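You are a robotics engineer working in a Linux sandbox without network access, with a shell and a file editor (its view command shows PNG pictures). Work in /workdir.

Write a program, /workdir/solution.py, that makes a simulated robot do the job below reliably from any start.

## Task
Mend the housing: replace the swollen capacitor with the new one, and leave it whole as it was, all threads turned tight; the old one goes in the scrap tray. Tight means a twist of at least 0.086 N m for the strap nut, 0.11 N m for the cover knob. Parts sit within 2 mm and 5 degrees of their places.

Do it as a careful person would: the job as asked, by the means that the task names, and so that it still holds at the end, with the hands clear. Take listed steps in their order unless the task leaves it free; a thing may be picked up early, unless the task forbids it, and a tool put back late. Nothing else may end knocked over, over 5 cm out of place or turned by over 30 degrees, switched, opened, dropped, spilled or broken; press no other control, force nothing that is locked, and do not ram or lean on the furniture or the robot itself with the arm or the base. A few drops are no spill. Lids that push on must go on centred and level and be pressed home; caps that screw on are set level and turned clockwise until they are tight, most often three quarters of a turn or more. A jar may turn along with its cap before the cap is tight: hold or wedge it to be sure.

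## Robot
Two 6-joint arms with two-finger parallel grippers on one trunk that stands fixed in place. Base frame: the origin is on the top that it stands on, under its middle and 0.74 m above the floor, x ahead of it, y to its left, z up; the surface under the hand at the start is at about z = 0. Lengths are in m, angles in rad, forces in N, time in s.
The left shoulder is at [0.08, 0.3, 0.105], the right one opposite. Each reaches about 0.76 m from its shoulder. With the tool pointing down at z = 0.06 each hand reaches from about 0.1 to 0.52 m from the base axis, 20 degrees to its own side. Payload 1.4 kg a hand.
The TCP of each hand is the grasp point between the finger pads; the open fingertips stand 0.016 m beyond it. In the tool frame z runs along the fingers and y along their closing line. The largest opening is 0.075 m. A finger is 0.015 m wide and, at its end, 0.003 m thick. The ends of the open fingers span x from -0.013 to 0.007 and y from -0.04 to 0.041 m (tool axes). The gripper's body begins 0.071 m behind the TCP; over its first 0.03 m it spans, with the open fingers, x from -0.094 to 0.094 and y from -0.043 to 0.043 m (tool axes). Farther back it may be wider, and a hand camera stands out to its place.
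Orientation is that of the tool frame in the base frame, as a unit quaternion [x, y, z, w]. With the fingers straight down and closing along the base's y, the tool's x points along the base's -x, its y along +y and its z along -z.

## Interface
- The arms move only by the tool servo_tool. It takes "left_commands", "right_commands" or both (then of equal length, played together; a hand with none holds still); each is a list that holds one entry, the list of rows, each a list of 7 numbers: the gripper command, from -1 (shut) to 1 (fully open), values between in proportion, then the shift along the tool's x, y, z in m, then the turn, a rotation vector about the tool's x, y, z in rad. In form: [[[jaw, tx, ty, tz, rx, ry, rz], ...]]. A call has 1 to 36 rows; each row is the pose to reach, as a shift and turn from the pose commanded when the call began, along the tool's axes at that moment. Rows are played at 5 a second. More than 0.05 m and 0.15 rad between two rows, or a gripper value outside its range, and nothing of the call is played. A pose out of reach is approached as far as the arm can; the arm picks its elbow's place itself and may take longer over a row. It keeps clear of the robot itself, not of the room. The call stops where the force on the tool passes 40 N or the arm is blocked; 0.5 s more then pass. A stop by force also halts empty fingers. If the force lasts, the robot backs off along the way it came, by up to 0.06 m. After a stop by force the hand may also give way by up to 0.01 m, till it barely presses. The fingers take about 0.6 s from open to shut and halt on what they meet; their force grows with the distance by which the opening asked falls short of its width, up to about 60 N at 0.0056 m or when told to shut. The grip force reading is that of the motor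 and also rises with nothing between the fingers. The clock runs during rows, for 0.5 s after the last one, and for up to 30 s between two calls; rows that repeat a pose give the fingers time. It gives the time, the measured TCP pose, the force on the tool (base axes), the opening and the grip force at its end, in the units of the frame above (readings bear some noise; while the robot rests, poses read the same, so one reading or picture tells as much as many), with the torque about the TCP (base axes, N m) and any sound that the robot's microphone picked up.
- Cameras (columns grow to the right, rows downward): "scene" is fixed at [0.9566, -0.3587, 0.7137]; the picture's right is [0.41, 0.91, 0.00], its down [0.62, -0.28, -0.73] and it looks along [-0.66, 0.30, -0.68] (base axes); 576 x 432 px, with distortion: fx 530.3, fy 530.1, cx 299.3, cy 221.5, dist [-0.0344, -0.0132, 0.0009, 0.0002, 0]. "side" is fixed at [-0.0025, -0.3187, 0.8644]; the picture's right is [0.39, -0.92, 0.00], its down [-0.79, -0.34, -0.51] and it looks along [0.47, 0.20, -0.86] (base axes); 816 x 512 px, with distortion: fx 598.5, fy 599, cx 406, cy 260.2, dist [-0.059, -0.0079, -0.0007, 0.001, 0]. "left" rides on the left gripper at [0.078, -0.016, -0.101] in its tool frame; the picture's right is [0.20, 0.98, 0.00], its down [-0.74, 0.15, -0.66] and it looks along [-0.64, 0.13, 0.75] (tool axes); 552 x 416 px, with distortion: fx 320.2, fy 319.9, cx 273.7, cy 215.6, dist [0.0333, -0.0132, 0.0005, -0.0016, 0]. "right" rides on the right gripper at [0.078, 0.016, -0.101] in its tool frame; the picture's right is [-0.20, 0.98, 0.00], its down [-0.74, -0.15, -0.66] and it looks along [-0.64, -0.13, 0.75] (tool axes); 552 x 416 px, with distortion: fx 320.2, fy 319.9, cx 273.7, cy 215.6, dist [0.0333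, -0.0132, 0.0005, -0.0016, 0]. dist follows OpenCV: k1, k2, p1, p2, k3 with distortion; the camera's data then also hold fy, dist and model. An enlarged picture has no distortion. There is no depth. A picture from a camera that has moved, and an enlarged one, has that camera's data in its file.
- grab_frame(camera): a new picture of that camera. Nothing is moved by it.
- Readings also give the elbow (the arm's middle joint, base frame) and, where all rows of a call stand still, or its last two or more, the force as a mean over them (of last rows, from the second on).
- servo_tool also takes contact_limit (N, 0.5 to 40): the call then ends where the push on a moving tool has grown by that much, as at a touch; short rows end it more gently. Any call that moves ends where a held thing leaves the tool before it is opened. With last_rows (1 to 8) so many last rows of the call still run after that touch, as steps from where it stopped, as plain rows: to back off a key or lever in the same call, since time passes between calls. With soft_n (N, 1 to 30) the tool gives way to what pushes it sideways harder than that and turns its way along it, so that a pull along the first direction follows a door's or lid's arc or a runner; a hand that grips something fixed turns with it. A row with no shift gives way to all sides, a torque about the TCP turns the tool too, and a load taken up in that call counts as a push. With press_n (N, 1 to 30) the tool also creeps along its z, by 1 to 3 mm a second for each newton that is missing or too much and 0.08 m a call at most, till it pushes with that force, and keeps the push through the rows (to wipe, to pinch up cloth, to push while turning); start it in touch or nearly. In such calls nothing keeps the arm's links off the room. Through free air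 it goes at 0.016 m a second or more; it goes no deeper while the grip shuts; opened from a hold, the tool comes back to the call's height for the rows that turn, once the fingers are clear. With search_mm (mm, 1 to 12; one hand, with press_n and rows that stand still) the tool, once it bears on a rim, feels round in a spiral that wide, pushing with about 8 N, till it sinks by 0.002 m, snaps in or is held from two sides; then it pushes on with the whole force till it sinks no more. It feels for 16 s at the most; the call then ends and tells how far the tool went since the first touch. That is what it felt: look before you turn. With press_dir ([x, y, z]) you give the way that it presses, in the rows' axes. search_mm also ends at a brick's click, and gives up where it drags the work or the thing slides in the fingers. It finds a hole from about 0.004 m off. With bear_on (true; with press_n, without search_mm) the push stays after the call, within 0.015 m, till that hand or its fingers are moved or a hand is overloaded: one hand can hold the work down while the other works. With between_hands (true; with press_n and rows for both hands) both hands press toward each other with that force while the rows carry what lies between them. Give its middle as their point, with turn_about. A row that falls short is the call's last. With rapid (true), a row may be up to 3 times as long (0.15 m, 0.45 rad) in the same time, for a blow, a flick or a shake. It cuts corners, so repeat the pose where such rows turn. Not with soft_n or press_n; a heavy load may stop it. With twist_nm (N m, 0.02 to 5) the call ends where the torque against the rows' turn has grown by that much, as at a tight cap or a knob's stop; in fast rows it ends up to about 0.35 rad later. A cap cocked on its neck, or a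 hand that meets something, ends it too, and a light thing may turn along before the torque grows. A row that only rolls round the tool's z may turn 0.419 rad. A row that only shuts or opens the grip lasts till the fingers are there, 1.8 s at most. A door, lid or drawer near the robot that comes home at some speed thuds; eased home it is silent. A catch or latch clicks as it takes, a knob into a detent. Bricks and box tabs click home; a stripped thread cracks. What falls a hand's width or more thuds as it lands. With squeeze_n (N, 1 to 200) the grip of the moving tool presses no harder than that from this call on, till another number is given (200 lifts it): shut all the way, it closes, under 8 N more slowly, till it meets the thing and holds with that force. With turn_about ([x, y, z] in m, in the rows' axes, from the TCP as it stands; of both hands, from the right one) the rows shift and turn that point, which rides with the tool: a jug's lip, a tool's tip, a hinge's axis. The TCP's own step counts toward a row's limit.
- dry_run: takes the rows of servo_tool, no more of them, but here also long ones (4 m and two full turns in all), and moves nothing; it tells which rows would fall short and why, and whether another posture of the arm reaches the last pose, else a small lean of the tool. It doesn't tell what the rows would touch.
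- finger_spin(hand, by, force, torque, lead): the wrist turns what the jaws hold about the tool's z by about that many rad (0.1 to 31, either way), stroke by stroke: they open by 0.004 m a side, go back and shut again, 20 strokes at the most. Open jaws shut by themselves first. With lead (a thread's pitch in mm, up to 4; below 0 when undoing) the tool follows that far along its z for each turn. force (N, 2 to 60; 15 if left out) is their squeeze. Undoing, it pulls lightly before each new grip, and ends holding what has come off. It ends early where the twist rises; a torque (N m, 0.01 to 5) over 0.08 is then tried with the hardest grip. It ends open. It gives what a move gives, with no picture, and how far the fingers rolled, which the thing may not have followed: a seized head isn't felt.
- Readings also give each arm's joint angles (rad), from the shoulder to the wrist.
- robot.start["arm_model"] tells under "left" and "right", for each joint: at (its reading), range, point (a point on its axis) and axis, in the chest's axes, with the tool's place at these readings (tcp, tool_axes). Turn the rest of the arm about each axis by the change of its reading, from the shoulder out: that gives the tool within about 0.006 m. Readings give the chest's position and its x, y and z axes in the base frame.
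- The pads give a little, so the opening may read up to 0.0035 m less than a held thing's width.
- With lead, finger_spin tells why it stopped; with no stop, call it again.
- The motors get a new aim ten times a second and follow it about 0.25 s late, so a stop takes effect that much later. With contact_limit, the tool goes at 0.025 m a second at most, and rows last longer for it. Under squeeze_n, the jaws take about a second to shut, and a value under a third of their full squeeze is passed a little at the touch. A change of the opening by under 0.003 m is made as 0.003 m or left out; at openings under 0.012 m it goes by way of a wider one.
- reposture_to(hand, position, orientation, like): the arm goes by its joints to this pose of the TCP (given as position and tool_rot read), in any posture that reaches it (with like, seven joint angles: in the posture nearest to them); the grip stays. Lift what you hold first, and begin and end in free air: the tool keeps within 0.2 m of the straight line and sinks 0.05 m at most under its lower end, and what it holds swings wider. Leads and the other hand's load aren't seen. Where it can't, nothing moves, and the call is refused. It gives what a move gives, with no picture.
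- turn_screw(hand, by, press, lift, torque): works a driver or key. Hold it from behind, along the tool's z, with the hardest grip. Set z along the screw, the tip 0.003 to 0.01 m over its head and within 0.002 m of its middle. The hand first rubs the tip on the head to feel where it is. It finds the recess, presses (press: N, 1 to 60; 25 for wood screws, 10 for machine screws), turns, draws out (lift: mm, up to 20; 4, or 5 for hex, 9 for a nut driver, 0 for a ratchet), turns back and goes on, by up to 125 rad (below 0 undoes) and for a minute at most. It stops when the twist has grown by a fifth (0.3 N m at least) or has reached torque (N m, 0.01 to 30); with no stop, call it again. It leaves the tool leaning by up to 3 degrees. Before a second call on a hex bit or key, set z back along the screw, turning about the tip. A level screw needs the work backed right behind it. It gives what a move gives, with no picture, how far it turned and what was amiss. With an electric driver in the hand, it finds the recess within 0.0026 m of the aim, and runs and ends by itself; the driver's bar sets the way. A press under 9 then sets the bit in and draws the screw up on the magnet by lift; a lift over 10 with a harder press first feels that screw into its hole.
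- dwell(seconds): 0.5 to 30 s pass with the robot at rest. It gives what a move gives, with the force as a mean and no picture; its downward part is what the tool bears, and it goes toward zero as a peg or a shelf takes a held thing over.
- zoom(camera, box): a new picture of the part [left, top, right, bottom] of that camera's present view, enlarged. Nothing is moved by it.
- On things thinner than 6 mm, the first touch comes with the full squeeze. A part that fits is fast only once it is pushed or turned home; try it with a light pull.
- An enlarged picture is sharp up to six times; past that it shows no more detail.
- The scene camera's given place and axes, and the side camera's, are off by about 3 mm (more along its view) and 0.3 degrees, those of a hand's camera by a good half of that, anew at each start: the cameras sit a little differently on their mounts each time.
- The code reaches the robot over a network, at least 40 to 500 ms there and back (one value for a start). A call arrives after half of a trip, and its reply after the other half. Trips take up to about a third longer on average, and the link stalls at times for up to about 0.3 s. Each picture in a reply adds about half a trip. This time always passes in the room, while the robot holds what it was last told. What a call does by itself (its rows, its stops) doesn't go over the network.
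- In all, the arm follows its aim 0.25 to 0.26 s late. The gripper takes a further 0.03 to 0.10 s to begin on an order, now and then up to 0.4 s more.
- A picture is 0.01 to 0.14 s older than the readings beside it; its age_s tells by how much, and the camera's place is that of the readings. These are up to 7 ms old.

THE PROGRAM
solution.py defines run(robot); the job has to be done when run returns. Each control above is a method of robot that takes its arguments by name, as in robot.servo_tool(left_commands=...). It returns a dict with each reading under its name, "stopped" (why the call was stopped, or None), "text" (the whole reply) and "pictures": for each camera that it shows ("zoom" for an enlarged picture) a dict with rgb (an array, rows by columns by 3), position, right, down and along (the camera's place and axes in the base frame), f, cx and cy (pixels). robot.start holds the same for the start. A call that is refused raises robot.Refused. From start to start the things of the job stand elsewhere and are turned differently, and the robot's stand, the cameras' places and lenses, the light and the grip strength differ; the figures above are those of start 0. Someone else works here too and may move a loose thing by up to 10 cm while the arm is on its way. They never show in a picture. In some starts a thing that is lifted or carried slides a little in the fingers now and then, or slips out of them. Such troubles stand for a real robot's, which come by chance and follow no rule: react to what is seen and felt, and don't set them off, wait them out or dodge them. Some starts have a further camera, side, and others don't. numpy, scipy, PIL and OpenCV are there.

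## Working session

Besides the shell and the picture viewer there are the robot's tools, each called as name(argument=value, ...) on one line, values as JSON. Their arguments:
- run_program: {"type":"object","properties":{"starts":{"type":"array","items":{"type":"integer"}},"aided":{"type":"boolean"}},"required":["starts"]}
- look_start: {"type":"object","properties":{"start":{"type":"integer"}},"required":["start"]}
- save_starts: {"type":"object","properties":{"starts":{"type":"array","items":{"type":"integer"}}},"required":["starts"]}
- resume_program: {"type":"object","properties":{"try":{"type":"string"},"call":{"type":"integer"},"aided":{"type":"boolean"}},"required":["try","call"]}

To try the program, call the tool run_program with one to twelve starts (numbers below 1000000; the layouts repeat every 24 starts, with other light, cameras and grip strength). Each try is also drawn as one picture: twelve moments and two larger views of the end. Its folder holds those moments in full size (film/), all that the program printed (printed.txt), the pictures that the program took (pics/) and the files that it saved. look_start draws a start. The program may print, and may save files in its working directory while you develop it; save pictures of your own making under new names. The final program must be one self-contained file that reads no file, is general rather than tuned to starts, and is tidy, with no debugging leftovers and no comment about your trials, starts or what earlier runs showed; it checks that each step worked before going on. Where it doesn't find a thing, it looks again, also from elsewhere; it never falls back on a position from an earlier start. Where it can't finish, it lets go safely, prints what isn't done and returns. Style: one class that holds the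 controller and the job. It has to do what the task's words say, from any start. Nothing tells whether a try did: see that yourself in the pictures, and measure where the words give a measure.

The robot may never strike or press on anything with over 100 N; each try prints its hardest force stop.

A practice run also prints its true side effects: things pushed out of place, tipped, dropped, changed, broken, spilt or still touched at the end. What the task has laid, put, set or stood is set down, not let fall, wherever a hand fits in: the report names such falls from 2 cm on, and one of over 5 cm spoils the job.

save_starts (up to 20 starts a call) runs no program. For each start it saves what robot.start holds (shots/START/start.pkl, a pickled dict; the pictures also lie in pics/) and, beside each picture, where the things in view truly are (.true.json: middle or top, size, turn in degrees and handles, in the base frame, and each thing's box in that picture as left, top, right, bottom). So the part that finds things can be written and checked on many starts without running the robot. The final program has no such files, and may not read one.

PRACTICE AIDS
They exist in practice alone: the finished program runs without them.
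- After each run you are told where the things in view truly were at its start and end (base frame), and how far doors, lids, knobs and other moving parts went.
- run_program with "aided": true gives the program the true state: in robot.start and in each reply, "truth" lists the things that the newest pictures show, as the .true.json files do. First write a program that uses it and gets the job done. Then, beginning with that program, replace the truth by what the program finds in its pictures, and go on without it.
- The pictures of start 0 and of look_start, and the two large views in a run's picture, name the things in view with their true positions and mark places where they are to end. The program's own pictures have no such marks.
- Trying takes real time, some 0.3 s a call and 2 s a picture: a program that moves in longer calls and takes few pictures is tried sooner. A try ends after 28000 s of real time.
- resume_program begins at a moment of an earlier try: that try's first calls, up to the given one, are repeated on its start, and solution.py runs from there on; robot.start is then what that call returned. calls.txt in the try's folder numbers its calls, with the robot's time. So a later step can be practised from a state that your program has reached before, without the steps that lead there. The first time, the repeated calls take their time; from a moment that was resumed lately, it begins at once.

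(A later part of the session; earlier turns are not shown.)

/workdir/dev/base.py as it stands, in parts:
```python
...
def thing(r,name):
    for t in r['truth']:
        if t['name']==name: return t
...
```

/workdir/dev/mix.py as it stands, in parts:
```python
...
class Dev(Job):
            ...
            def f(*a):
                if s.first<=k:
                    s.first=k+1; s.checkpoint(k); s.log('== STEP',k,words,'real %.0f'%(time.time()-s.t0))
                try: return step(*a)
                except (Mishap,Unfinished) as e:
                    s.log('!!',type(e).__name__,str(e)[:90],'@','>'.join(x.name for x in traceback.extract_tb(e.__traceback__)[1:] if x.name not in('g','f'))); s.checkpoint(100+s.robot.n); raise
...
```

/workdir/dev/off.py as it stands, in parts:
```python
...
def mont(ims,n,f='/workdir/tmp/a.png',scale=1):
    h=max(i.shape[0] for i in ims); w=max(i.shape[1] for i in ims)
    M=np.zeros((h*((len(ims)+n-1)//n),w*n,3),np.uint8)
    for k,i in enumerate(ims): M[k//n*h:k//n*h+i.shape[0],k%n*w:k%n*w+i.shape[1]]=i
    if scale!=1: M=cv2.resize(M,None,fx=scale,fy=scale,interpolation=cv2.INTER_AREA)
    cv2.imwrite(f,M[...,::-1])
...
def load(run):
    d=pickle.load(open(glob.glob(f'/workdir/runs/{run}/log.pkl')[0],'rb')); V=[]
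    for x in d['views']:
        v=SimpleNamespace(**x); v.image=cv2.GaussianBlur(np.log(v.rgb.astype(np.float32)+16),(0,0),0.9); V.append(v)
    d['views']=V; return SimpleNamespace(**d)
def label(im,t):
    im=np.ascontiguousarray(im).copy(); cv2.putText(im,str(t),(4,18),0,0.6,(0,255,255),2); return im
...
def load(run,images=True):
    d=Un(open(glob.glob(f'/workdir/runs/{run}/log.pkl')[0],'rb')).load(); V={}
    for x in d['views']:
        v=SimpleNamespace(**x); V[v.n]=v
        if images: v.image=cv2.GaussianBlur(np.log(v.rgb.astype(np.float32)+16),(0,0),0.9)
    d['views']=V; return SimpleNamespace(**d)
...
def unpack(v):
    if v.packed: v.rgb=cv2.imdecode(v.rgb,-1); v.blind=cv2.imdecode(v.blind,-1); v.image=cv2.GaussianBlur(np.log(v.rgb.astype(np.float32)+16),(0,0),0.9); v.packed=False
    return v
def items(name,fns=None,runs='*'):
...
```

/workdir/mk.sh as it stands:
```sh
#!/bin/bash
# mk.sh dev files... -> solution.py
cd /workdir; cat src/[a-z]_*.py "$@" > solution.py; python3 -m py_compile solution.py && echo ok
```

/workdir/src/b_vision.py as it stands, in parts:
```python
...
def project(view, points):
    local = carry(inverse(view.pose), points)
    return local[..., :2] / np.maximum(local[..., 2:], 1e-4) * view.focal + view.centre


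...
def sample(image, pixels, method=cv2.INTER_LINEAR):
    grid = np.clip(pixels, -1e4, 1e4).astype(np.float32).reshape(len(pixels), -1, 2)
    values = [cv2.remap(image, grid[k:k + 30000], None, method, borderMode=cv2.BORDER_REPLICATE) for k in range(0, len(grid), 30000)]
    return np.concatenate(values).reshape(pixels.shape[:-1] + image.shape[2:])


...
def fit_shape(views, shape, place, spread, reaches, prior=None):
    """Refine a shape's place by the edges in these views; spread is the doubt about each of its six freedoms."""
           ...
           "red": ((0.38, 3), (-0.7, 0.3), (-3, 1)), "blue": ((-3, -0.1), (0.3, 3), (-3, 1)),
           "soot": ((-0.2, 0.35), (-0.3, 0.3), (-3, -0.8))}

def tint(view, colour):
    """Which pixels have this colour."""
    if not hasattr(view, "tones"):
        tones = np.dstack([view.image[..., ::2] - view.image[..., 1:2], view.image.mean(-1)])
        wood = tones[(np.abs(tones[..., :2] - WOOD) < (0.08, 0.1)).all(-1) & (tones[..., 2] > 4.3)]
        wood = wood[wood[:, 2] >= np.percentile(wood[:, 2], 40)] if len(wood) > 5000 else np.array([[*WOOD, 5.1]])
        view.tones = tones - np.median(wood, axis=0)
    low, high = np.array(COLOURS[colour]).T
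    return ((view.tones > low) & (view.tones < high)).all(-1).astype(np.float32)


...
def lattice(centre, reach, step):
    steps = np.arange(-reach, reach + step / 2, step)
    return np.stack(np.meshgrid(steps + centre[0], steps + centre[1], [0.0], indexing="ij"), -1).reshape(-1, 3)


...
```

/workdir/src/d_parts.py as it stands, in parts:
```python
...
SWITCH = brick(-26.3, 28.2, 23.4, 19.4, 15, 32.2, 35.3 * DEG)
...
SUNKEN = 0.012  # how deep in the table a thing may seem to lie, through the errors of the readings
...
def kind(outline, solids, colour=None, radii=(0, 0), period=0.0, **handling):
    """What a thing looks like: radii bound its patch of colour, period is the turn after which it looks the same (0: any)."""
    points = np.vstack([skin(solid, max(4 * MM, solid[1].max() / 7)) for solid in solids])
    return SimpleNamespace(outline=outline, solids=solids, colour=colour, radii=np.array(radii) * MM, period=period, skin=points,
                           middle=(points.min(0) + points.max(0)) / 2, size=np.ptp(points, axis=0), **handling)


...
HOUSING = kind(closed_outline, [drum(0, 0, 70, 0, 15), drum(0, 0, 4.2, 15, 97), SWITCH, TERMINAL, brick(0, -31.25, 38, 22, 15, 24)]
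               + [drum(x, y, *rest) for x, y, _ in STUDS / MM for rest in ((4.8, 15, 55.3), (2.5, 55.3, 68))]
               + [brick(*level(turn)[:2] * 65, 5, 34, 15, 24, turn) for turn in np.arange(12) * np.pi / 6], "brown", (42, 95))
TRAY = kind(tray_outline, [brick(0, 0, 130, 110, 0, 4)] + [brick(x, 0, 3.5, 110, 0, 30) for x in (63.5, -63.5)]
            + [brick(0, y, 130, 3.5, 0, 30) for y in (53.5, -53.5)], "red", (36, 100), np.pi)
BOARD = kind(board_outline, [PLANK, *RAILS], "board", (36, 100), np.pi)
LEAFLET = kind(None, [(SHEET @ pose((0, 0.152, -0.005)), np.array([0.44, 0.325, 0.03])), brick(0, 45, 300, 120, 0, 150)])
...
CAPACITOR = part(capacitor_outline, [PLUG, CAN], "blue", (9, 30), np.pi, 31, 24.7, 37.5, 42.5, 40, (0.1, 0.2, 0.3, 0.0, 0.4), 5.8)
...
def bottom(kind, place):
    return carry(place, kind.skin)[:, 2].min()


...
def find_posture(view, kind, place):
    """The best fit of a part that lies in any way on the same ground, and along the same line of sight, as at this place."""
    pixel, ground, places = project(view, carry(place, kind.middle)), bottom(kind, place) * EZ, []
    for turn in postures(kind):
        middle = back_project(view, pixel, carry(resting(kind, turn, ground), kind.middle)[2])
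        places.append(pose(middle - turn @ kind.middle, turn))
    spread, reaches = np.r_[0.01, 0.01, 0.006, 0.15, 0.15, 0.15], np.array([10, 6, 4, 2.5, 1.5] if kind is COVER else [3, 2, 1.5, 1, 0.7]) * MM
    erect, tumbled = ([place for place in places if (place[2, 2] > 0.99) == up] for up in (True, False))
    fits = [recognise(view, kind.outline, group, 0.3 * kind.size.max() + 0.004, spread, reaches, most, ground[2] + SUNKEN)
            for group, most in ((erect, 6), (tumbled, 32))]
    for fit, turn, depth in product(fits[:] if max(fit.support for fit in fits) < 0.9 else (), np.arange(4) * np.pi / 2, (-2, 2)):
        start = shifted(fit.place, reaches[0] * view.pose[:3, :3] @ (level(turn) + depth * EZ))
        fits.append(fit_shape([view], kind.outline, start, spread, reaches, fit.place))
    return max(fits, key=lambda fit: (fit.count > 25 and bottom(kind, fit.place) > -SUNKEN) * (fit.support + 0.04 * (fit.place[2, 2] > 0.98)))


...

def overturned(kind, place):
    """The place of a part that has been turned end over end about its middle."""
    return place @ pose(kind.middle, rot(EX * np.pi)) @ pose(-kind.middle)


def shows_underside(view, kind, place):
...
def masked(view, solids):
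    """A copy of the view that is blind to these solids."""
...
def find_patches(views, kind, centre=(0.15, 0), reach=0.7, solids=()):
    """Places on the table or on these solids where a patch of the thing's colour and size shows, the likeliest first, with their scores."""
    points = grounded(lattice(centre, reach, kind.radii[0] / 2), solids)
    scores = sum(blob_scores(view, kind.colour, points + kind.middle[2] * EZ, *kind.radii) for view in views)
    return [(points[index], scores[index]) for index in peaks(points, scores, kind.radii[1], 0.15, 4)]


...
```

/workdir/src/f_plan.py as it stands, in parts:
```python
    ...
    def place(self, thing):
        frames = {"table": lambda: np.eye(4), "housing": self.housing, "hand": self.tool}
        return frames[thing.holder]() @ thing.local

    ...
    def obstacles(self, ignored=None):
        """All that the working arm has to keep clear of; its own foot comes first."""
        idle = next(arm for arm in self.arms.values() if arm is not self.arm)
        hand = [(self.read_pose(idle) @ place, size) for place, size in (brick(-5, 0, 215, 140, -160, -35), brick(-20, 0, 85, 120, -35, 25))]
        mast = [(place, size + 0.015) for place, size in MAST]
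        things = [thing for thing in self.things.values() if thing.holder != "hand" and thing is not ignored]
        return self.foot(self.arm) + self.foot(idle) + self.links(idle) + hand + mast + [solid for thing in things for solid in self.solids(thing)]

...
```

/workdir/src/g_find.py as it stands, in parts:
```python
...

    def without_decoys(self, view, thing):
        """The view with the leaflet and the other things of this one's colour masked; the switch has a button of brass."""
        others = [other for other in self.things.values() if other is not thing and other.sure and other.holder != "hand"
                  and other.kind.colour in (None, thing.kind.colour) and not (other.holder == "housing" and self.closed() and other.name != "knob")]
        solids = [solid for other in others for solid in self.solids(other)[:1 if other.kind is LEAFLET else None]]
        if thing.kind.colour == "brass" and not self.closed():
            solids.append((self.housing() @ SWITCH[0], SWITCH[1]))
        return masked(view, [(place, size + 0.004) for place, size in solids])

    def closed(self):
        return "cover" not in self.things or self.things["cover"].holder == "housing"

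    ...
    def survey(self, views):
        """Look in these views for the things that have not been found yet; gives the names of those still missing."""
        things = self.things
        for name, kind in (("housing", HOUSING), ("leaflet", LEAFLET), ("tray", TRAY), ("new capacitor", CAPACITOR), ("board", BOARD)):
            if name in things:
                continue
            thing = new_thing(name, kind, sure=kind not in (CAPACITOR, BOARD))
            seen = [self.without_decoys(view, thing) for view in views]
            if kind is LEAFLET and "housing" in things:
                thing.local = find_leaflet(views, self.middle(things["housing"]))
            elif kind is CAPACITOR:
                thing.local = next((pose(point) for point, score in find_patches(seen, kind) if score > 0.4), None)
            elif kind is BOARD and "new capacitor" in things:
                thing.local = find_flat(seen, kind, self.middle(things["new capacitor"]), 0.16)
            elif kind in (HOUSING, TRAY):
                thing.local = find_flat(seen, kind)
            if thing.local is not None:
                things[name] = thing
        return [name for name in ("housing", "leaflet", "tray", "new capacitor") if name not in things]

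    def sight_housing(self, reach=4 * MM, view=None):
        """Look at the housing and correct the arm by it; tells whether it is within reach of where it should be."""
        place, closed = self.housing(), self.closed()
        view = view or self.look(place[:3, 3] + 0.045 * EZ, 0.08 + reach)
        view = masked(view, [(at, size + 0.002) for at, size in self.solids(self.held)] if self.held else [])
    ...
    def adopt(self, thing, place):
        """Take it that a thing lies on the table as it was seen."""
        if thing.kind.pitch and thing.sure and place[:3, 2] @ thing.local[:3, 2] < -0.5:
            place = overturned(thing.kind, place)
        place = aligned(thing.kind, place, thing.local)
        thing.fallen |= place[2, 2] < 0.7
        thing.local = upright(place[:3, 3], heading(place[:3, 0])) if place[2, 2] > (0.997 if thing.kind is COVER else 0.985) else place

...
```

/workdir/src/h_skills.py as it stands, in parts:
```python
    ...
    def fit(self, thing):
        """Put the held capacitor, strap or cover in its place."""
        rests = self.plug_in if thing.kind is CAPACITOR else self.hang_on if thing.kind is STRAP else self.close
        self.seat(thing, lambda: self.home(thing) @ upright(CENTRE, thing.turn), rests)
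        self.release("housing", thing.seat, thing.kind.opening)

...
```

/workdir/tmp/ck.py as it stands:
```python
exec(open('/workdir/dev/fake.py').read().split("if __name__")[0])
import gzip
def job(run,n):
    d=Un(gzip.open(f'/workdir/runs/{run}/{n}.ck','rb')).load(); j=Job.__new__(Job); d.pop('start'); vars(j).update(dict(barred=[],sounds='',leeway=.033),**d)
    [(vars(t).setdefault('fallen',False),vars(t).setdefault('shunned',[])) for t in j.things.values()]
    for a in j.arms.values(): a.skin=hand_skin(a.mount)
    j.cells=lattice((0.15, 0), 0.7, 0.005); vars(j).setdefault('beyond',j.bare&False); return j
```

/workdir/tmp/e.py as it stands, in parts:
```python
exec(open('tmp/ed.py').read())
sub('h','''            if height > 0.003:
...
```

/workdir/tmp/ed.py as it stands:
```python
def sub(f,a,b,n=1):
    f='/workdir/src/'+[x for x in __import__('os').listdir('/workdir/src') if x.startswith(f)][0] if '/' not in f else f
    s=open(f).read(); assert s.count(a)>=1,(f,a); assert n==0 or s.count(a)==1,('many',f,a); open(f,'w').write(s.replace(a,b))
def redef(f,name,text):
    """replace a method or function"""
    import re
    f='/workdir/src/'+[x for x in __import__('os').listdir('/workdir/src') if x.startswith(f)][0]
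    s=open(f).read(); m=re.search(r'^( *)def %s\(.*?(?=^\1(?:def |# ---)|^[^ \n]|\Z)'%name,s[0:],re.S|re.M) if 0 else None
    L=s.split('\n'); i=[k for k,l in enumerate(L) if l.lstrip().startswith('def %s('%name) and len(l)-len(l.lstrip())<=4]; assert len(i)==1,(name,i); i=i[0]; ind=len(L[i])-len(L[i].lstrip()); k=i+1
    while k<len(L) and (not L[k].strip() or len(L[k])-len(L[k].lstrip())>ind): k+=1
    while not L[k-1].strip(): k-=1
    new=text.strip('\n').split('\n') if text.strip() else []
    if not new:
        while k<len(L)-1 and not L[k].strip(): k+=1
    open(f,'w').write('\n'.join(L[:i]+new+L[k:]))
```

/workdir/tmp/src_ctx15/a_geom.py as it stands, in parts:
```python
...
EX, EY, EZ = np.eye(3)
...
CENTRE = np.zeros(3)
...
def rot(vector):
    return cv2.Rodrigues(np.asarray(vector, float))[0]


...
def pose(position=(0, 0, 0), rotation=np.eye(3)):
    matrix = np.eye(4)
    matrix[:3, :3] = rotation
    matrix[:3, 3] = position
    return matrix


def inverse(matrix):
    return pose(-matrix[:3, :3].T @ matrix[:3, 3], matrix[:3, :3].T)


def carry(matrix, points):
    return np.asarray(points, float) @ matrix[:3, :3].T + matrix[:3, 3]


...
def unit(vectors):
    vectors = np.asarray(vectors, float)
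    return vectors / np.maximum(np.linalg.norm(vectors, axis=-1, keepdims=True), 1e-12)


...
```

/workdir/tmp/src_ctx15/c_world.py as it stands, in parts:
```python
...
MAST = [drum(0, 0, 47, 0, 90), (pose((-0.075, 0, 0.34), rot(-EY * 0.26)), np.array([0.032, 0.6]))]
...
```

```bash
cd /workdir && cat > tmp/e1.py <<'E'
exec(open('tmp/ed.py').read())
sub('b','''"soot": ((-0.2, 0.35), (-0.3, 0.3), (-3, -0.8))}''','''"soot": ((-0.15, 0.3), (-0.25, 0.25), (-3, -0.35))}''')
sub('b','''    """Which pixels have this colour."""''','''    """Which pixels have this colour; soot differs from a shadow only in being darker than all that is round it."""''')
sub('b','''    return ((view.tones > low) & (view.tones < high)).all(-1).astype(np.float32)
''','''    mask = ((view.tones > low) & (view.tones < high)).all(-1)
    if colour == "soot":
        red, span = view.image[..., 0], int(0.06 * view.focal[0] * max(-view.pose[2, 2], 0.3) / max(view.pose[2, 3], 0.05))
        mask &= cv2.morphologyEx(red, cv2.MORPH_BLACKHAT, np.ones((span, span), np.uint8)) > 0.3
    return mask.astype(np.float32)
''')
redef('g','without_decoys','''    def without_decoys(self, view, thing):
        """The view with the leaflet masked, and what else may be taken for this thing: things of its colour, or all that has dark sides."""
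        colour, housing = thing.kind.colour, self.things.get("housing")
        others = [other for other in self.things.values() if other is not thing and other.sure and other.holder != "hand"
                  and (other.kind.colour in (None, colour) or colour == "soot" and other.kind not in (HOUSING, TRAY, BOARD))
                  and not (other.holder == "housing" and self.closed() and other.name != "knob")]
        solids = [solid for other in others for solid in self.solids(other)[:1 if other.kind is LEAFLET else None]]
        if colour in ("brass", "soot") and not self.closed():
            solids += [(self.housing() @ SWITCH[0], SWITCH[1])] if colour == "brass" else self.solids(housing)[1:] + MAST
        return masked(view, [(place, size + 0.004) for place, size in solids])
''')
sub('d','''    return max(fits, key=lambda fit: (fit.count > 25 and bottom(kind, fit.place) > -SUNKEN) * (fit.support + 0.04 * (fit.place[2, 2] > 0.98)))
''','''    if kind is CAPACITOR:
        fits += [fit_shape([view], kind.outline, overturned(kind, fit.place), spread, reaches) for fit in fits if shows_plug(view, fit.place)]

    def merit(fit):
        possible = fit.count > 25 and bottom(kind, fit.place) > -SUNKEN
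        return possible * (fit.support + 0.04 * (fit.place[2, 2] > 0.98) - 0.25 * (kind is CAPACITOR and shows_plug(view, fit.place)))
    return max(fits, key=merit)


def shows_plug(view, place):
    """Whether the plain end of the new capacitor at this place is in view and not blue, as it is where the plug is at that end."""
    end = carry(place, lattice(CENTRE, 1, 0.5) * (0.008, 0.002, 0) + 0.037 * EZ)
    return unit(view.pose[:3, 3] - end.mean(0)) @ place[:3, 2] > 0.4 and sample(tint(view, "blue"), project(view, end)).mean() < 0.3
''')
redef('d','overturned','''def overturned(kind, place):
    """The place of a part that has been turned end over end about the middle of its body."""
    body = kind.solids[-1][0]
    return place @ body @ pose(CENTRE, rot(EX * np.pi)) @ inverse(body)
''')
E
python3 tmp/e1.py; ./mk.sh; cat > tmp/so2.py <<'E'
exec(open('/workdir/tmp/ck.py').read())
O=pickle.load(open('tmp/so.pkl','rb')); ims=[]; np.set_printoptions(precision=2,suppress=True)
for run,n,v,c in O:
    j=job(run,n); t=j.things['old capacitor']; w=j.without_decoys(v,t)
    P=find_patches([w],t.kind,c,0.14,j.obstacles(t)); print(run,v.n,[('*' if np.linalg.norm((p-c)[:2])<.025 else '')+'%.2f'%s for p,s in P])
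    im=v.rgb.copy(); m=tint(w,'soot')>0; im[m]=im[m]*.5+[0,120,0]; im[w.blind>0]=im[w.blind>0]*.5+[40,0,60]; ims.append(label(im,run[-6:]+':'+str(v.n)))
mont(ims[:20],5,scale=.52)
d=load('065_start194',False)
for n in (68,69,70):
    v=unpack(d.views[n]); T=[t for k,t in v.truth.items() if 'new cap' in k][0]; f=find_posture(v,CAPACITOR,pose(np.array(T['centre'])*(1,1,0))); print(n,f.support,f.count,f.place[2])
E
python3 tmp/so2.py;  python3 tmp/mo2.py CAPACITOR | tail -12; python3 tmp/so2.py >/dev/null
```

```text
ok
042_start4 42 ['*0.96', '0.24', '0.17', '0.17']
042_start4 43 ['*1.00', '0.18', '0.17', '0.17']
042_start4 74 ['0.97', '0.56', '*0.51', '0.23']
042_start16 42 ['0.50', '0.49', '0.44', '0.38']
047_start1 55 ['0.83', '0.47', '0.38', '*0.36']
047_start1 56 ['0.79', '0.55', '0.51', '0.29']
047_start1 58 ['0.85', '*0.39', '0.36', '0.22']
047_start1 60 ['0.85', '*0.48', '*0.37', '0.27']
047_start11 44 ['0.89', '*0.52', '0.25', '0.24']
065_start185 61 ['*0.96', '0.23', '0.23', '0.17']
065_start185 62 ['*0.99', '0.54', '0.40', '0.35']
065_start185 102 ['*0.93', '0.61', '0.37', '0.18']
065_start185 105 ['*1.00', '0.73', '0.32', '0.26']
065_start191 55 ['0.57', '0.51', '0.50', '0.44']
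065_start191 186 ['0.65', '0.64', '*0.57', '0.50']
065_start184 42 ['0.63', '*0.48', '*0.37', '0.35']
065_start184 43 ['*0.52', '0.37', '0.27', '0.17']
065_start184 49 ['0.88', '0.77', '0.77', '*0.50']
065_start184 50 ['0.82', '0.75', '0.73', '0.71']
68 0.9061344707328517 138 [ 0.01  0.01 -1.    0.04]
69 1.0 120 [ 0.    0.01 -1.    0.04]
70 1.0 120 [ 0.01  0.02 -1.    0.04]
36 042_start6 CAPACITOR v 21 sup 0.76 n116 tilt 91/90 
63 049_start102 CAPACITOR v 22 sup 0.74 n114 tilt 89/180 WRONG
64 049_start102 CAPACITOR v 25 sup 0.82 n102 tilt 63/180 WRONG
68 049_start102 CAPACITOR v 38 sup 0.86 n102 tilt 68/180 WRONG
77 049_start54 CAPACITOR v 16 sup 0.86 n112 tilt 87/104 WRONG
121 055_start45 CAPACITOR v 7 sup 0.77 n119 tilt 90/90 
194 wrong 4 cpu 1.3
```

```bash
cd /workdir; cp -r src tmp/src_ctx16; wc -l src/*.py; ls; ls tmp | head -100
```

```text
   165 src/a_geom.py
   336 src/b_vision.py
   111 src/c_world.py
   332 src/d_parts.py
   309 src/e_control.py
   253 src/f_plan.py
   314 src/g_find.py
   657 src/h_skills.py
  2477 total
__pycache__
dev
mk.sh
pics
runs
shots
solution.py
src
start0
tmp
P16.pkl
a.png
b.png
b.sh
bd.py
bl.py
bl2.py
c.py
cal.py
cal2.py
cat.py
cfg.py
ck.py
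cl1.py
cl2.py
closed.pkl
e.py
e1.py
e2.py
e3.py
e4.py
e5.py
e6.py
e7.py
ed.py
f.sh
f1.py
f2.py
fa.txt
fb.txt
fit5.pkl
g1.py
g2.py
guard.pkl
h1.py
h_sweep.py
hs.txt
i0.pkl
i1.py
i2.py
i24.pkl
i3.py
i4.py
items
k1.py
k2.py
k3.py
k4.py
k5.py
leaf.pkl
m0.png
m1.png
m2.png
m24.py
m3.png
mk_items.py
mo.pkl
mo.py
mo2.py
mo3.py
mont.py
n1.py
n2.py
n3.py
nuts.pkl
o1
o1.py
o1.txt
o10.py
o2.py
o2.txt
o3.py
o4.py
o5.py
o6.py
o7.py
o8.py
o9.py
p1.py
p2.py
p3.py
p4.py
p5.py
p6.py
p7.py
p8.py
p9.py
pf.pkl
pf.py
pf2.py
pf3.py
probe.py
q.py
q1.py
q2.py
q3.py
q4.py
q5.py
q6.py
r.sh
```

```bash
cd /workdir; cat src/g_find.py
```

```text
    # -------------------------------------------------------------- looking

    def look(self, point=None, radius=None):
        """A view from the hand, enlarged to this radius round a point if one is given, with the fingers masked."""
        side, lens = self.arm.side, self.arm.lens
        if point is None:
            picture = self.robot.grab_frame(camera=side)["pictures"][side]
        else:
            lens.pose = self.tool() @ self.camera_mount()
            half = max(radius * lens.focal[0] / np.linalg.norm(point - lens.pose[:3, 3]), lens.size[1] / 12)
            half = np.minimum(half * lens.size / lens.size[1], lens.size / 2)
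            middle = np.clip(project(lens, point), half, lens.size - half)
            picture = self.robot.zoom(camera=side, box=[int(round(value)) for value in np.r_[middle - half, middle + half]])["pictures"]["zoom"]
        view = make_view(picture)
        view.q, view.sense, view.gap = self.joints(), self.arm.sense, self.gap()
        view.read = view.pose @ inverse(self.arm.mount)
        self.place_view(view)
        for solid in finger_solids(view.gap):
            paint(view, view.blind, carry(view.tool, solid), 0.011 * view.focal[0])
        return view

    def place_view(self, view):
        view.tool = self.true_pose(view.q, view.read, view.sense)
        view.pose = view.tool @ self.camera_mount()

    def room_views(self):
        """A new view from each fixed camera, with the robot and the leaflet masked."""
        robot = MAST + [(place, 0.7 * size) for arm in self.arms.values() for place, size in self.links(arm)]
        cameras = [camera for camera in ("scene", "side") if camera in self.robot.start["pictures"]]
        return [masked(make_view(self.robot.grab_frame(camera=camera)["pictures"][camera]), robot) for camera in cameras]

    def without_decoys(self, view, thing):
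        """The view with the leaflet masked, and what else may be taken for this thing: things of its colour, or all that has dark sides."""
        colour, housing = thing.kind.colour, self.things.get("housing")
        others = [other for other in self.things.values() if other is not thing and other.sure and other.holder != "hand"
                  and (other.kind.colour in (None, colour) or colour == "soot" and other.kind not in (HOUSING, TRAY, BOARD))
                  and not (other.holder == "housing" and self.closed() and other.name != "knob")]
        solids = [solid for other in others for solid in self.solids(other)[:1 if other.kind is LEAFLET else None]]
        if colour in ("brass", "soot") and not self.closed():
            solids += [(self.housing() @ SWITCH[0], SWITCH[1])] if colour == "brass" else self.solids(housing)[1:] + MAST
        return masked(view, [(place, size + 0.004) for place, size in solids])

    def closed(self):
        return "cover" not in self.things or self.things["cover"].holder == "housing"

    def find_camera(self):
        """Find from the outline of the open fingers where the camera sits on the hand."""
        view = self.look(self.tool()[:3, 3], 0.045)
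        view.pose, view.blind = self.arm.mount, np.zeros_like(view.blind)
        shape = finger_outline(view.gap)
        place, _ = slide_shape(view, shape, np.eye(4), 5 * MM)
        fit = fit_shape([view], shape, place, np.r_[[3 * MM] * 3, [1e-5] * 3], np.array([2, 1, 0.6, 0.5]) * MM, np.eye(4))
        if fit.support > 0.7:
            self.arm.lens_shift = -fit.place[:3, 3]
        return fit.support > 0.7

    def map_table(self, views):
        """Map the table's top: the convex outline, up to its edges, of the even wood that these views show joined to the things on it."""
        side = int(len(self.cells) ** 0.5)
        marks = np.array([self.middle(thing) * (1, 1, 0) for thing in self.things.values()] + [CENTRE])
        nearest = np.linalg.norm(self.cells[:, None] - marks, axis=2).min(1)
        top = self.bare | (nearest < 0.04)
        for view in views:
            grey = cv2.GaussianBlur(view.image.mean(-1), (0, 0), 1)
            even = np.hypot(*np.gradient(grey)) < 0.028
            wood = spot_values(view, cv2.medianBlur(tint(view, "wood"), 5) * even, self.cells, np.zeros((1, 2))) > 0.7
            wood = cv2.morphologyEx(wood.reshape(side, side).astype(np.uint8), cv2.MORPH_OPEN, np.ones((7, 7), np.uint8))
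            regions = cv2.connectedComponents(wood, connectivity=4)[1].ravel()
            top |= np.isin(regions, regions[(nearest < 0.1) & (regions > 0)])
        self.beyond |= ~within_edges(views, self.cells, marks)
        hull = cv2.convexHull(cv2.findNonZero((top & ~self.beyond).reshape(side, side).astype(np.uint8)))
        self.bare = cv2.fillConvexPoly(np.zeros((side, side), np.uint8), hull, 1).ravel() > 0

    def survey(self, views):
        """Look in these views for the things that have not been found yet; gives the names of those still missing."""
        things = self.things
        for name, kind in (("housing", HOUSING), ("leaflet", LEAFLET), ("tray", TRAY), ("new capacitor", CAPACITOR), ("board", BOARD)):
            if name in things:
                continue
            thing = new_thing(name, kind, sure=kind not in (CAPACITOR, BOARD))
            seen = [self.without_decoys(view, thing) for view in views]
            if kind is LEAFLET and "housing" in things:
                thing.local = find_leaflet(views, self.middle(things["housing"]))
            elif kind is CAPACITOR:
                thing.local = next((pose(point) for point, score in find_patches(seen, kind) if score > 0.4), None)
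            elif kind is BOARD and "new capacitor" in things:
                thing.local = find_flat(seen, kind, self.middle(things["new capacitor"]), 0.16)
            elif kind in (HOUSING, TRAY):
                thing.local = find_flat(seen, kind)
            if thing.local is not None:
                things[name] = thing
        return [name for name in ("housing", "leaflet", "tray", "new capacitor") if name not in things]

    def sight_housing(self, reach=4 * MM, view=None):
        """Look at the housing and correct the arm by it; tells whether it is within reach of where it should be."""
        place, closed = self.housing(), self.closed()
        view = view or self.look(place[:3, 3] + 0.045 * EZ, 0.08 + reach)
        view = masked(view, [(at, size + 0.002) for at, size in self.solids(self.held)] if self.held else [])
        shape = closed_outline if closed else open_outline([name for name, thing in self.things.items() if thing.holder == "housing"])
        spread, reaches = np.r_[[0.01] * 3, 0.04, 0.04, 0.1], np.array([4 if closed else 3, 2, 1, 0.8]) * MM
        fit = seek(view, shape, place, reach, spread, reaches)
        if not closed and (not self.yaw_known or fit.support < 0.7 and reach > 0.02):
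            fit = recognise(view, shape, [place @ upright(CENTRE, yaw) for yaw in np.arange(0, 2 * np.pi, 5 * DEG)], reach, spread, reaches)
        if fit.support < 0.7 or fit.count < 60:
            return False
        if not (closed or self.yaw_known):
            self.move_housing(upright(place[:3, 3], heading(fit.place[:3, 0])))
            cover = self.things["cover"]
            cover.seat = inverse(self.housing()) @ place @ cover.seat
            self.yaw_known = True
        elif len(self.sightings) > 4 and self.has_moved(view, fit):
            self.move_housing(fit.place)
        self.note(view, fit.place, fit.information)
        return True

    def has_moved(self, view, fit):
        """Whether a sighting puts the housing farther from its place than the arm's errors can explain."""
        change, fix = difference(fit.place, self.housing()), self.arm.fix.copy()
        self.note(view, fit.place, fit.information)
        self.arm.fix = fix
        self.place_view(view)
        return self.sightings.pop().misfit > 80 or np.linalg.norm(change[:2]) > 5 * MM or abs(change[5]) > 4 * DEG

    def scan_housing(self, views):
        """Take the housing to stand where its rim shows best in these views."""
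        place, shape = self.housing(), closed_outline if self.closed() else rim_outline
        fits = [scan(self.without_decoys(view, self.things["housing"]), shape, place, 0.12) for view in views]
        fit = max(fits, key=lambda entry: entry.support * (entry.count > 60))
        if fit.support > 0.6 and fit.count > 60:
            self.move_housing(upright(fit.place[:3, 3], heading(place[:3, 0])))

    def check_housing(self):
        """Make sure of the housing's place, and find it again if it has been moved."""
        if self.sight_housing() or self.sight_housing(0.025):
            return
        housing = self.things["housing"]
        housing.sure = False
        raise Mishap("the housing is not where it was")

    def sight(self, thing, reach=0.012):
        """Look at a thing on the table and take up its place; tells whether it is still there, or hidden."""
        place, kind = self.place(thing), thing.kind
        view = self.look(self.middle(thing), kind.size.max() * 0.6 + 0.008 + reach / 2)
        rise = min(0.06 * kind.size.max(), 0.003)
        spread = np.r_[0.008, 0.008, rise, 1e-3, 1e-3, 0.1] if self.standing(thing) else np.r_[0.006, 0.006, 0.004, 0.04, 0.04, 0.06]
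        fit = track(view, self.showing(thing), place, reach, spread)
        if fit.count <= 25:
            return True
        if fit.support < (0.7 if kind is COVER else 0.85):
            other = find_posture(view, kind, place)
            fit = other if other.support > fit.support + 0.1 and self.plausible(view, kind, other, 0.6) else fit
        if not self.plausible(view, kind, fit):
            return False
        self.adopt(thing, fit.place)
        return True

    def adopt(self, thing, place):
        """Take it that a thing lies on the table as it was seen."""
        if thing.kind.pitch and thing.sure and place[:3, 2] @ thing.local[:3, 2] < -0.5:
            place = overturned(thing.kind, place)
        place = aligned(thing.kind, place, thing.local)
        thing.fallen |= place[2, 2] < 0.7
        thing.local = upright(place[:3, 3], heading(place[:3, 0])) if place[2, 2] > (0.997 if thing.kind is COVER else 0.985) else place

    def check_face(self, thing):
        """Look from above at a nut or the knob that has fallen, to see which way up it stands."""
        if self.look_down(thing, thing.local[:3, 3]) and self.sight(thing) and self.standing(thing):
            if shows_underside(self.look(self.middle(thing), thing.kind.size.max() + 0.003), thing.kind, thing.local):
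                thing.local = overturned(thing.kind, thing.local)

    def check_seat(self, thing):
        """See whether a part that has slipped over its seat has dropped back onto it."""
        home, kind = self.home(thing), thing.kind
        if np.linalg.norm((thing.local - home)[:2, 3]) < 0.01:
            thing.local = shifted(home, kind.rest * EZ)
            if self.look_down(thing, home[:3, 3]) and self.sight(thing) and self.standing(thing):
                if np.linalg.norm((thing.local - home)[:3, 3] * (1, 1, 0.3)) < 0.005:
                    thing.holder, thing.local, thing.raised, thing.sure = "housing", thing.seat, kind.rest, True
                    raise Mishap(f"the {thing.name} has dropped back onto its seat")

    def showing(self, thing):
        """The shape of a thing on the table, less what its neighbours hide."""
        middle, kind = self.middle(thing)[None], thing.kind
        near = [solid for solid in self.obstacles(thing) if kind.size.min() * 0.6 < distances(middle, solid)[0] < 0.1]
        return screened(kind.outline, self.place(thing), near)

    def plausible(self, view, kind, fit, share=0.0):
        """Whether a fit has enough edges, with this share of its outline in view, and the thing's colour within them."""
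        place, size = kind.solids[0 if kind is COVER else -1]
        pixels = project(view, carry(fit.place, skin((place, 0.7 * size), size.max() / 4)))
        seen = in_sight(view, pixels)
        whole = len(kind.outline(carry(inverse(fit.place), view.pose[:3, 3])))
        coloured = seen.any() and sample(tint(view, kind.colour), pixels[seen]).mean() > 0.15
        coloured = coloured or kind is STRAP and fit.place[2, 2] < -0.9 and fit.support > 0.72
        return coloured and fit.support > 0.65 and fit.count > share * whole and bottom(kind, fit.place) > -SUNKEN

    def sight_held(self):
        """See how the thing lies in the fingers, keeping to how it was taken unless another way fits far better; tells whether that is clear."""
        thing, kind = self.held, self.held.kind
        view = self.look(self.middle(thing), kind.size.max() * 0.6 + 0.012)
        view.pose, pads = self.camera_mount(), np.array([0, 0, 0.01])
        firm = np.r_[2 * MM, 0.6 * MM, MM, 0.002, 0.002 if kind is COVER else 0.03, 0.005]
        loose = np.r_[4 * MM, 1.5 * MM, 4 * MM, 0.08, 0.12, 0.08]
        fit = track(view, kind.outline, thing.local, 0.005, firm if thing.square else loose)
        best, square, least = fit.support, thing.square, 0.5 if kind is COVER else 0.6
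        skews = [CENTRE] + [0.25 * sign * axis for axis in (EX, EZ) for sign in (1, -1)]
        for skew, turn in product(skews, (0, 0.15, -0.15, 0.35, -0.35, 0.6, -0.6)) if best < (least + 0.1 if square else 0.85) else ():
            place = pose(pads, rot(EY * turn) @ rot(skew)) @ pose(-pads) @ thing.local
            start = slide_shape(view, kind.outline, place, 0.012)[0]
            other = fit_shape([view], kind.outline, start, loose, np.array([3, 2, 1, 0.6]) * MM, place)
            change = difference(other.place @ inverse(thing.local) @ pose(pads), pose(pads))
            merit = other.support - 0.1 * thing.square - 0.2 * np.linalg.norm(change[3:]) - 8 * np.linalg.norm(change[:3])
            if merit > best and other.count > 20:
                fit, best, square = other, merit, False
        if fit.support > least:
            thing.local = fit.place
            thing.square = square or np.linalg.norm(difference(squared(kind, fit.place), fit.place)[3:]) < 3 * DEG
        return fit.support > least

    def sight_seated(self, thing):
        """How a part lies over its seat: its height and its tilt. One that is not there is taken to have fallen."""
        self.check_housing()
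        kind, place = thing.kind, shifted(self.home(thing), thing.raised * EZ)
        view = self.look(carry(place, kind.middle), kind.size.max() * 0.6 + 0.012)
        fit = track(view, self.showing(thing), place, 0.006, np.r_[0.3 * MM, 0.3 * MM, 4 * MM, 0.02, 0.02, 0.02])
        if fit.count > 25 and not self.plausible(view, kind, fit):
            self.lose(thing)
            raise Mishap(f"the {thing.name} is not in its place")
        return fit.place[2, 3] - self.home(thing)[2, 3], np.arccos(min(fit.place[2, 2], 1))

    def sight_flat(self, thing, view, reach, point=None):
        """Take up the place of the tray or the board from a view of the hand, and correct the arm by it."""
        place, fits = self.place(thing) if point is None else upright(point), []
        for span in (reach, 0.014):
            turns = [place @ upright(CENTRE, yaw) for yaw in np.arange(0, np.pi, 9 * DEG)]
            fits.append(recognise(view, thing.kind.outline, turns, span, np.r_[0.01, 0.01, 0.005, 0.02, 0.02, 0.1], np.array([6, 4, 2, 1.5]) * MM))
            place = flattened(fits[-1].place)
        fit = max(fits, key=lambda entry: entry.support)
        if fit.support < 0.6 or fit.count < 60:
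            return False
        thing.local, thing.sure = flattened(self.note(view, fit.place, fit.information, flat=True)), True
        return True

    def patches(self, thing, view, point, reach):
        """Places near a point at which the view shows the thing's colour."""
        return [foot for foot, _ in find_patches([self.without_decoys(view, thing)], thing.kind, point, reach, self.obstacles(thing))]

    def spot(self, thing, point):
        """Look for a part round this point, wherever its colour shows; gives its fit, or None, at each place in turn."""
        kind, wide, board = thing.kind, self.look(), self.things.get("board")
        if board and np.linalg.norm(self.middle(board) - point) < 0.13:
            self.sight_flat(board, wide, 0.025)
        feet = self.patches(thing, wide, point, 0.14)[:3]
        if kind is COVER or kind is STRAP and thing.fallen:
            feet.append(point if kind is COVER else find_overturned(masked(wide, self.obstacles(thing)), kind, point))
        for foot in feet:
            if np.linalg.norm((foot - point)[:2]) > 0.035 and self.look_down(thing, foot):
                point = foot
                foot = next(iter(self.patches(thing, self.look(), foot, 0.025)), foot)
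            yield self.make_out(thing, pose(foot))
        yield None

    def make_out(self, thing, place):
        """Look closely at how a part lies about this place; gives its best fit, or None."""
        kind, fits = thing.kind, []
        while len(fits) < 2 and not (fits and fits[0].support > 0.9):
            view = self.look(carry(place, kind.middle), kind.size.max() * 0.6 + 0.02)
            fit = find_posture(view, kind, place)
            if not self.plausible(view, kind, fit, 0.5 if kind is COVER else 0.6):
                break
            fits.append(fit)
            place = fit.place
        return max(fits, key=lambda entry: entry.support, default=None)

    def look_down(self, thing, point):
        """Bring the hand's camera over a point of the table, high enough for this thing; tells whether the arm got there."""
        distance = 0.19 if thing.kind is COVER else 0.13 if thing.kind is TRAY else 0.1
        return self.approach(self.vantages(point + 0.01 * EZ, distance)) is not None

    def clues(self, thing):
        """Places at which to look for a thing, the likeliest first."""
        last = self.middle(thing) * (1, 1, 0)
        yield grounded(last[None], self.obstacles(thing))[0]
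        for region in ((last, 0.2), ((0.15, 0), 0.7)):
            views = [self.without_decoys(view, thing) for view in self.room_views()]
            yield from (point for point, _ in find_patches(views, thing.kind, *region, self.obstacles(thing))[:2])
        yield from (last + 0.1 * level(turn) for turn in np.arange(6) * np.pi / 3)

    def locate(self, thing):
        """Find a part with the hand's camera, wherever it has got to; the longer the search, the poorer a fit will do."""
        if not self.held:
            self.set_jaw(WIDE)
        if thing.fallen:
            self.check_seat(thing)
        merit, place = -np.inf, None
        for count, fit in enumerate(fit for point in self.clues(thing) if self.look_down(thing, point) for fit in self.spot(thing, point)):
            if fit:
                failures = sum(np.linalg.norm(carry(fit.place, thing.kind.middle) - point) < 0.02 for point in thing.shunned)
                merit, place = max((merit, place), (fit.support - 0.1 * failures, fit.place), key=lambda entry: entry[0])
            if merit > 0.85 - 0.03 * count:
                break
        if place is None:
            raise Unfinished(f"the {thing.name} cannot be found")
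        self.adopt(thing, place)
        thing.sure = True

    def locate_tray(self, tray):
        for point in self.clues(tray):
            if self.look_down(tray, point):
                view = self.look()
                if any(self.sight_flat(tray, view, 0.04, foot) for foot in self.patches(tray, view, point, 0.14)[:3]):
                    return
        raise Unfinished("the tray cannot be found")
```

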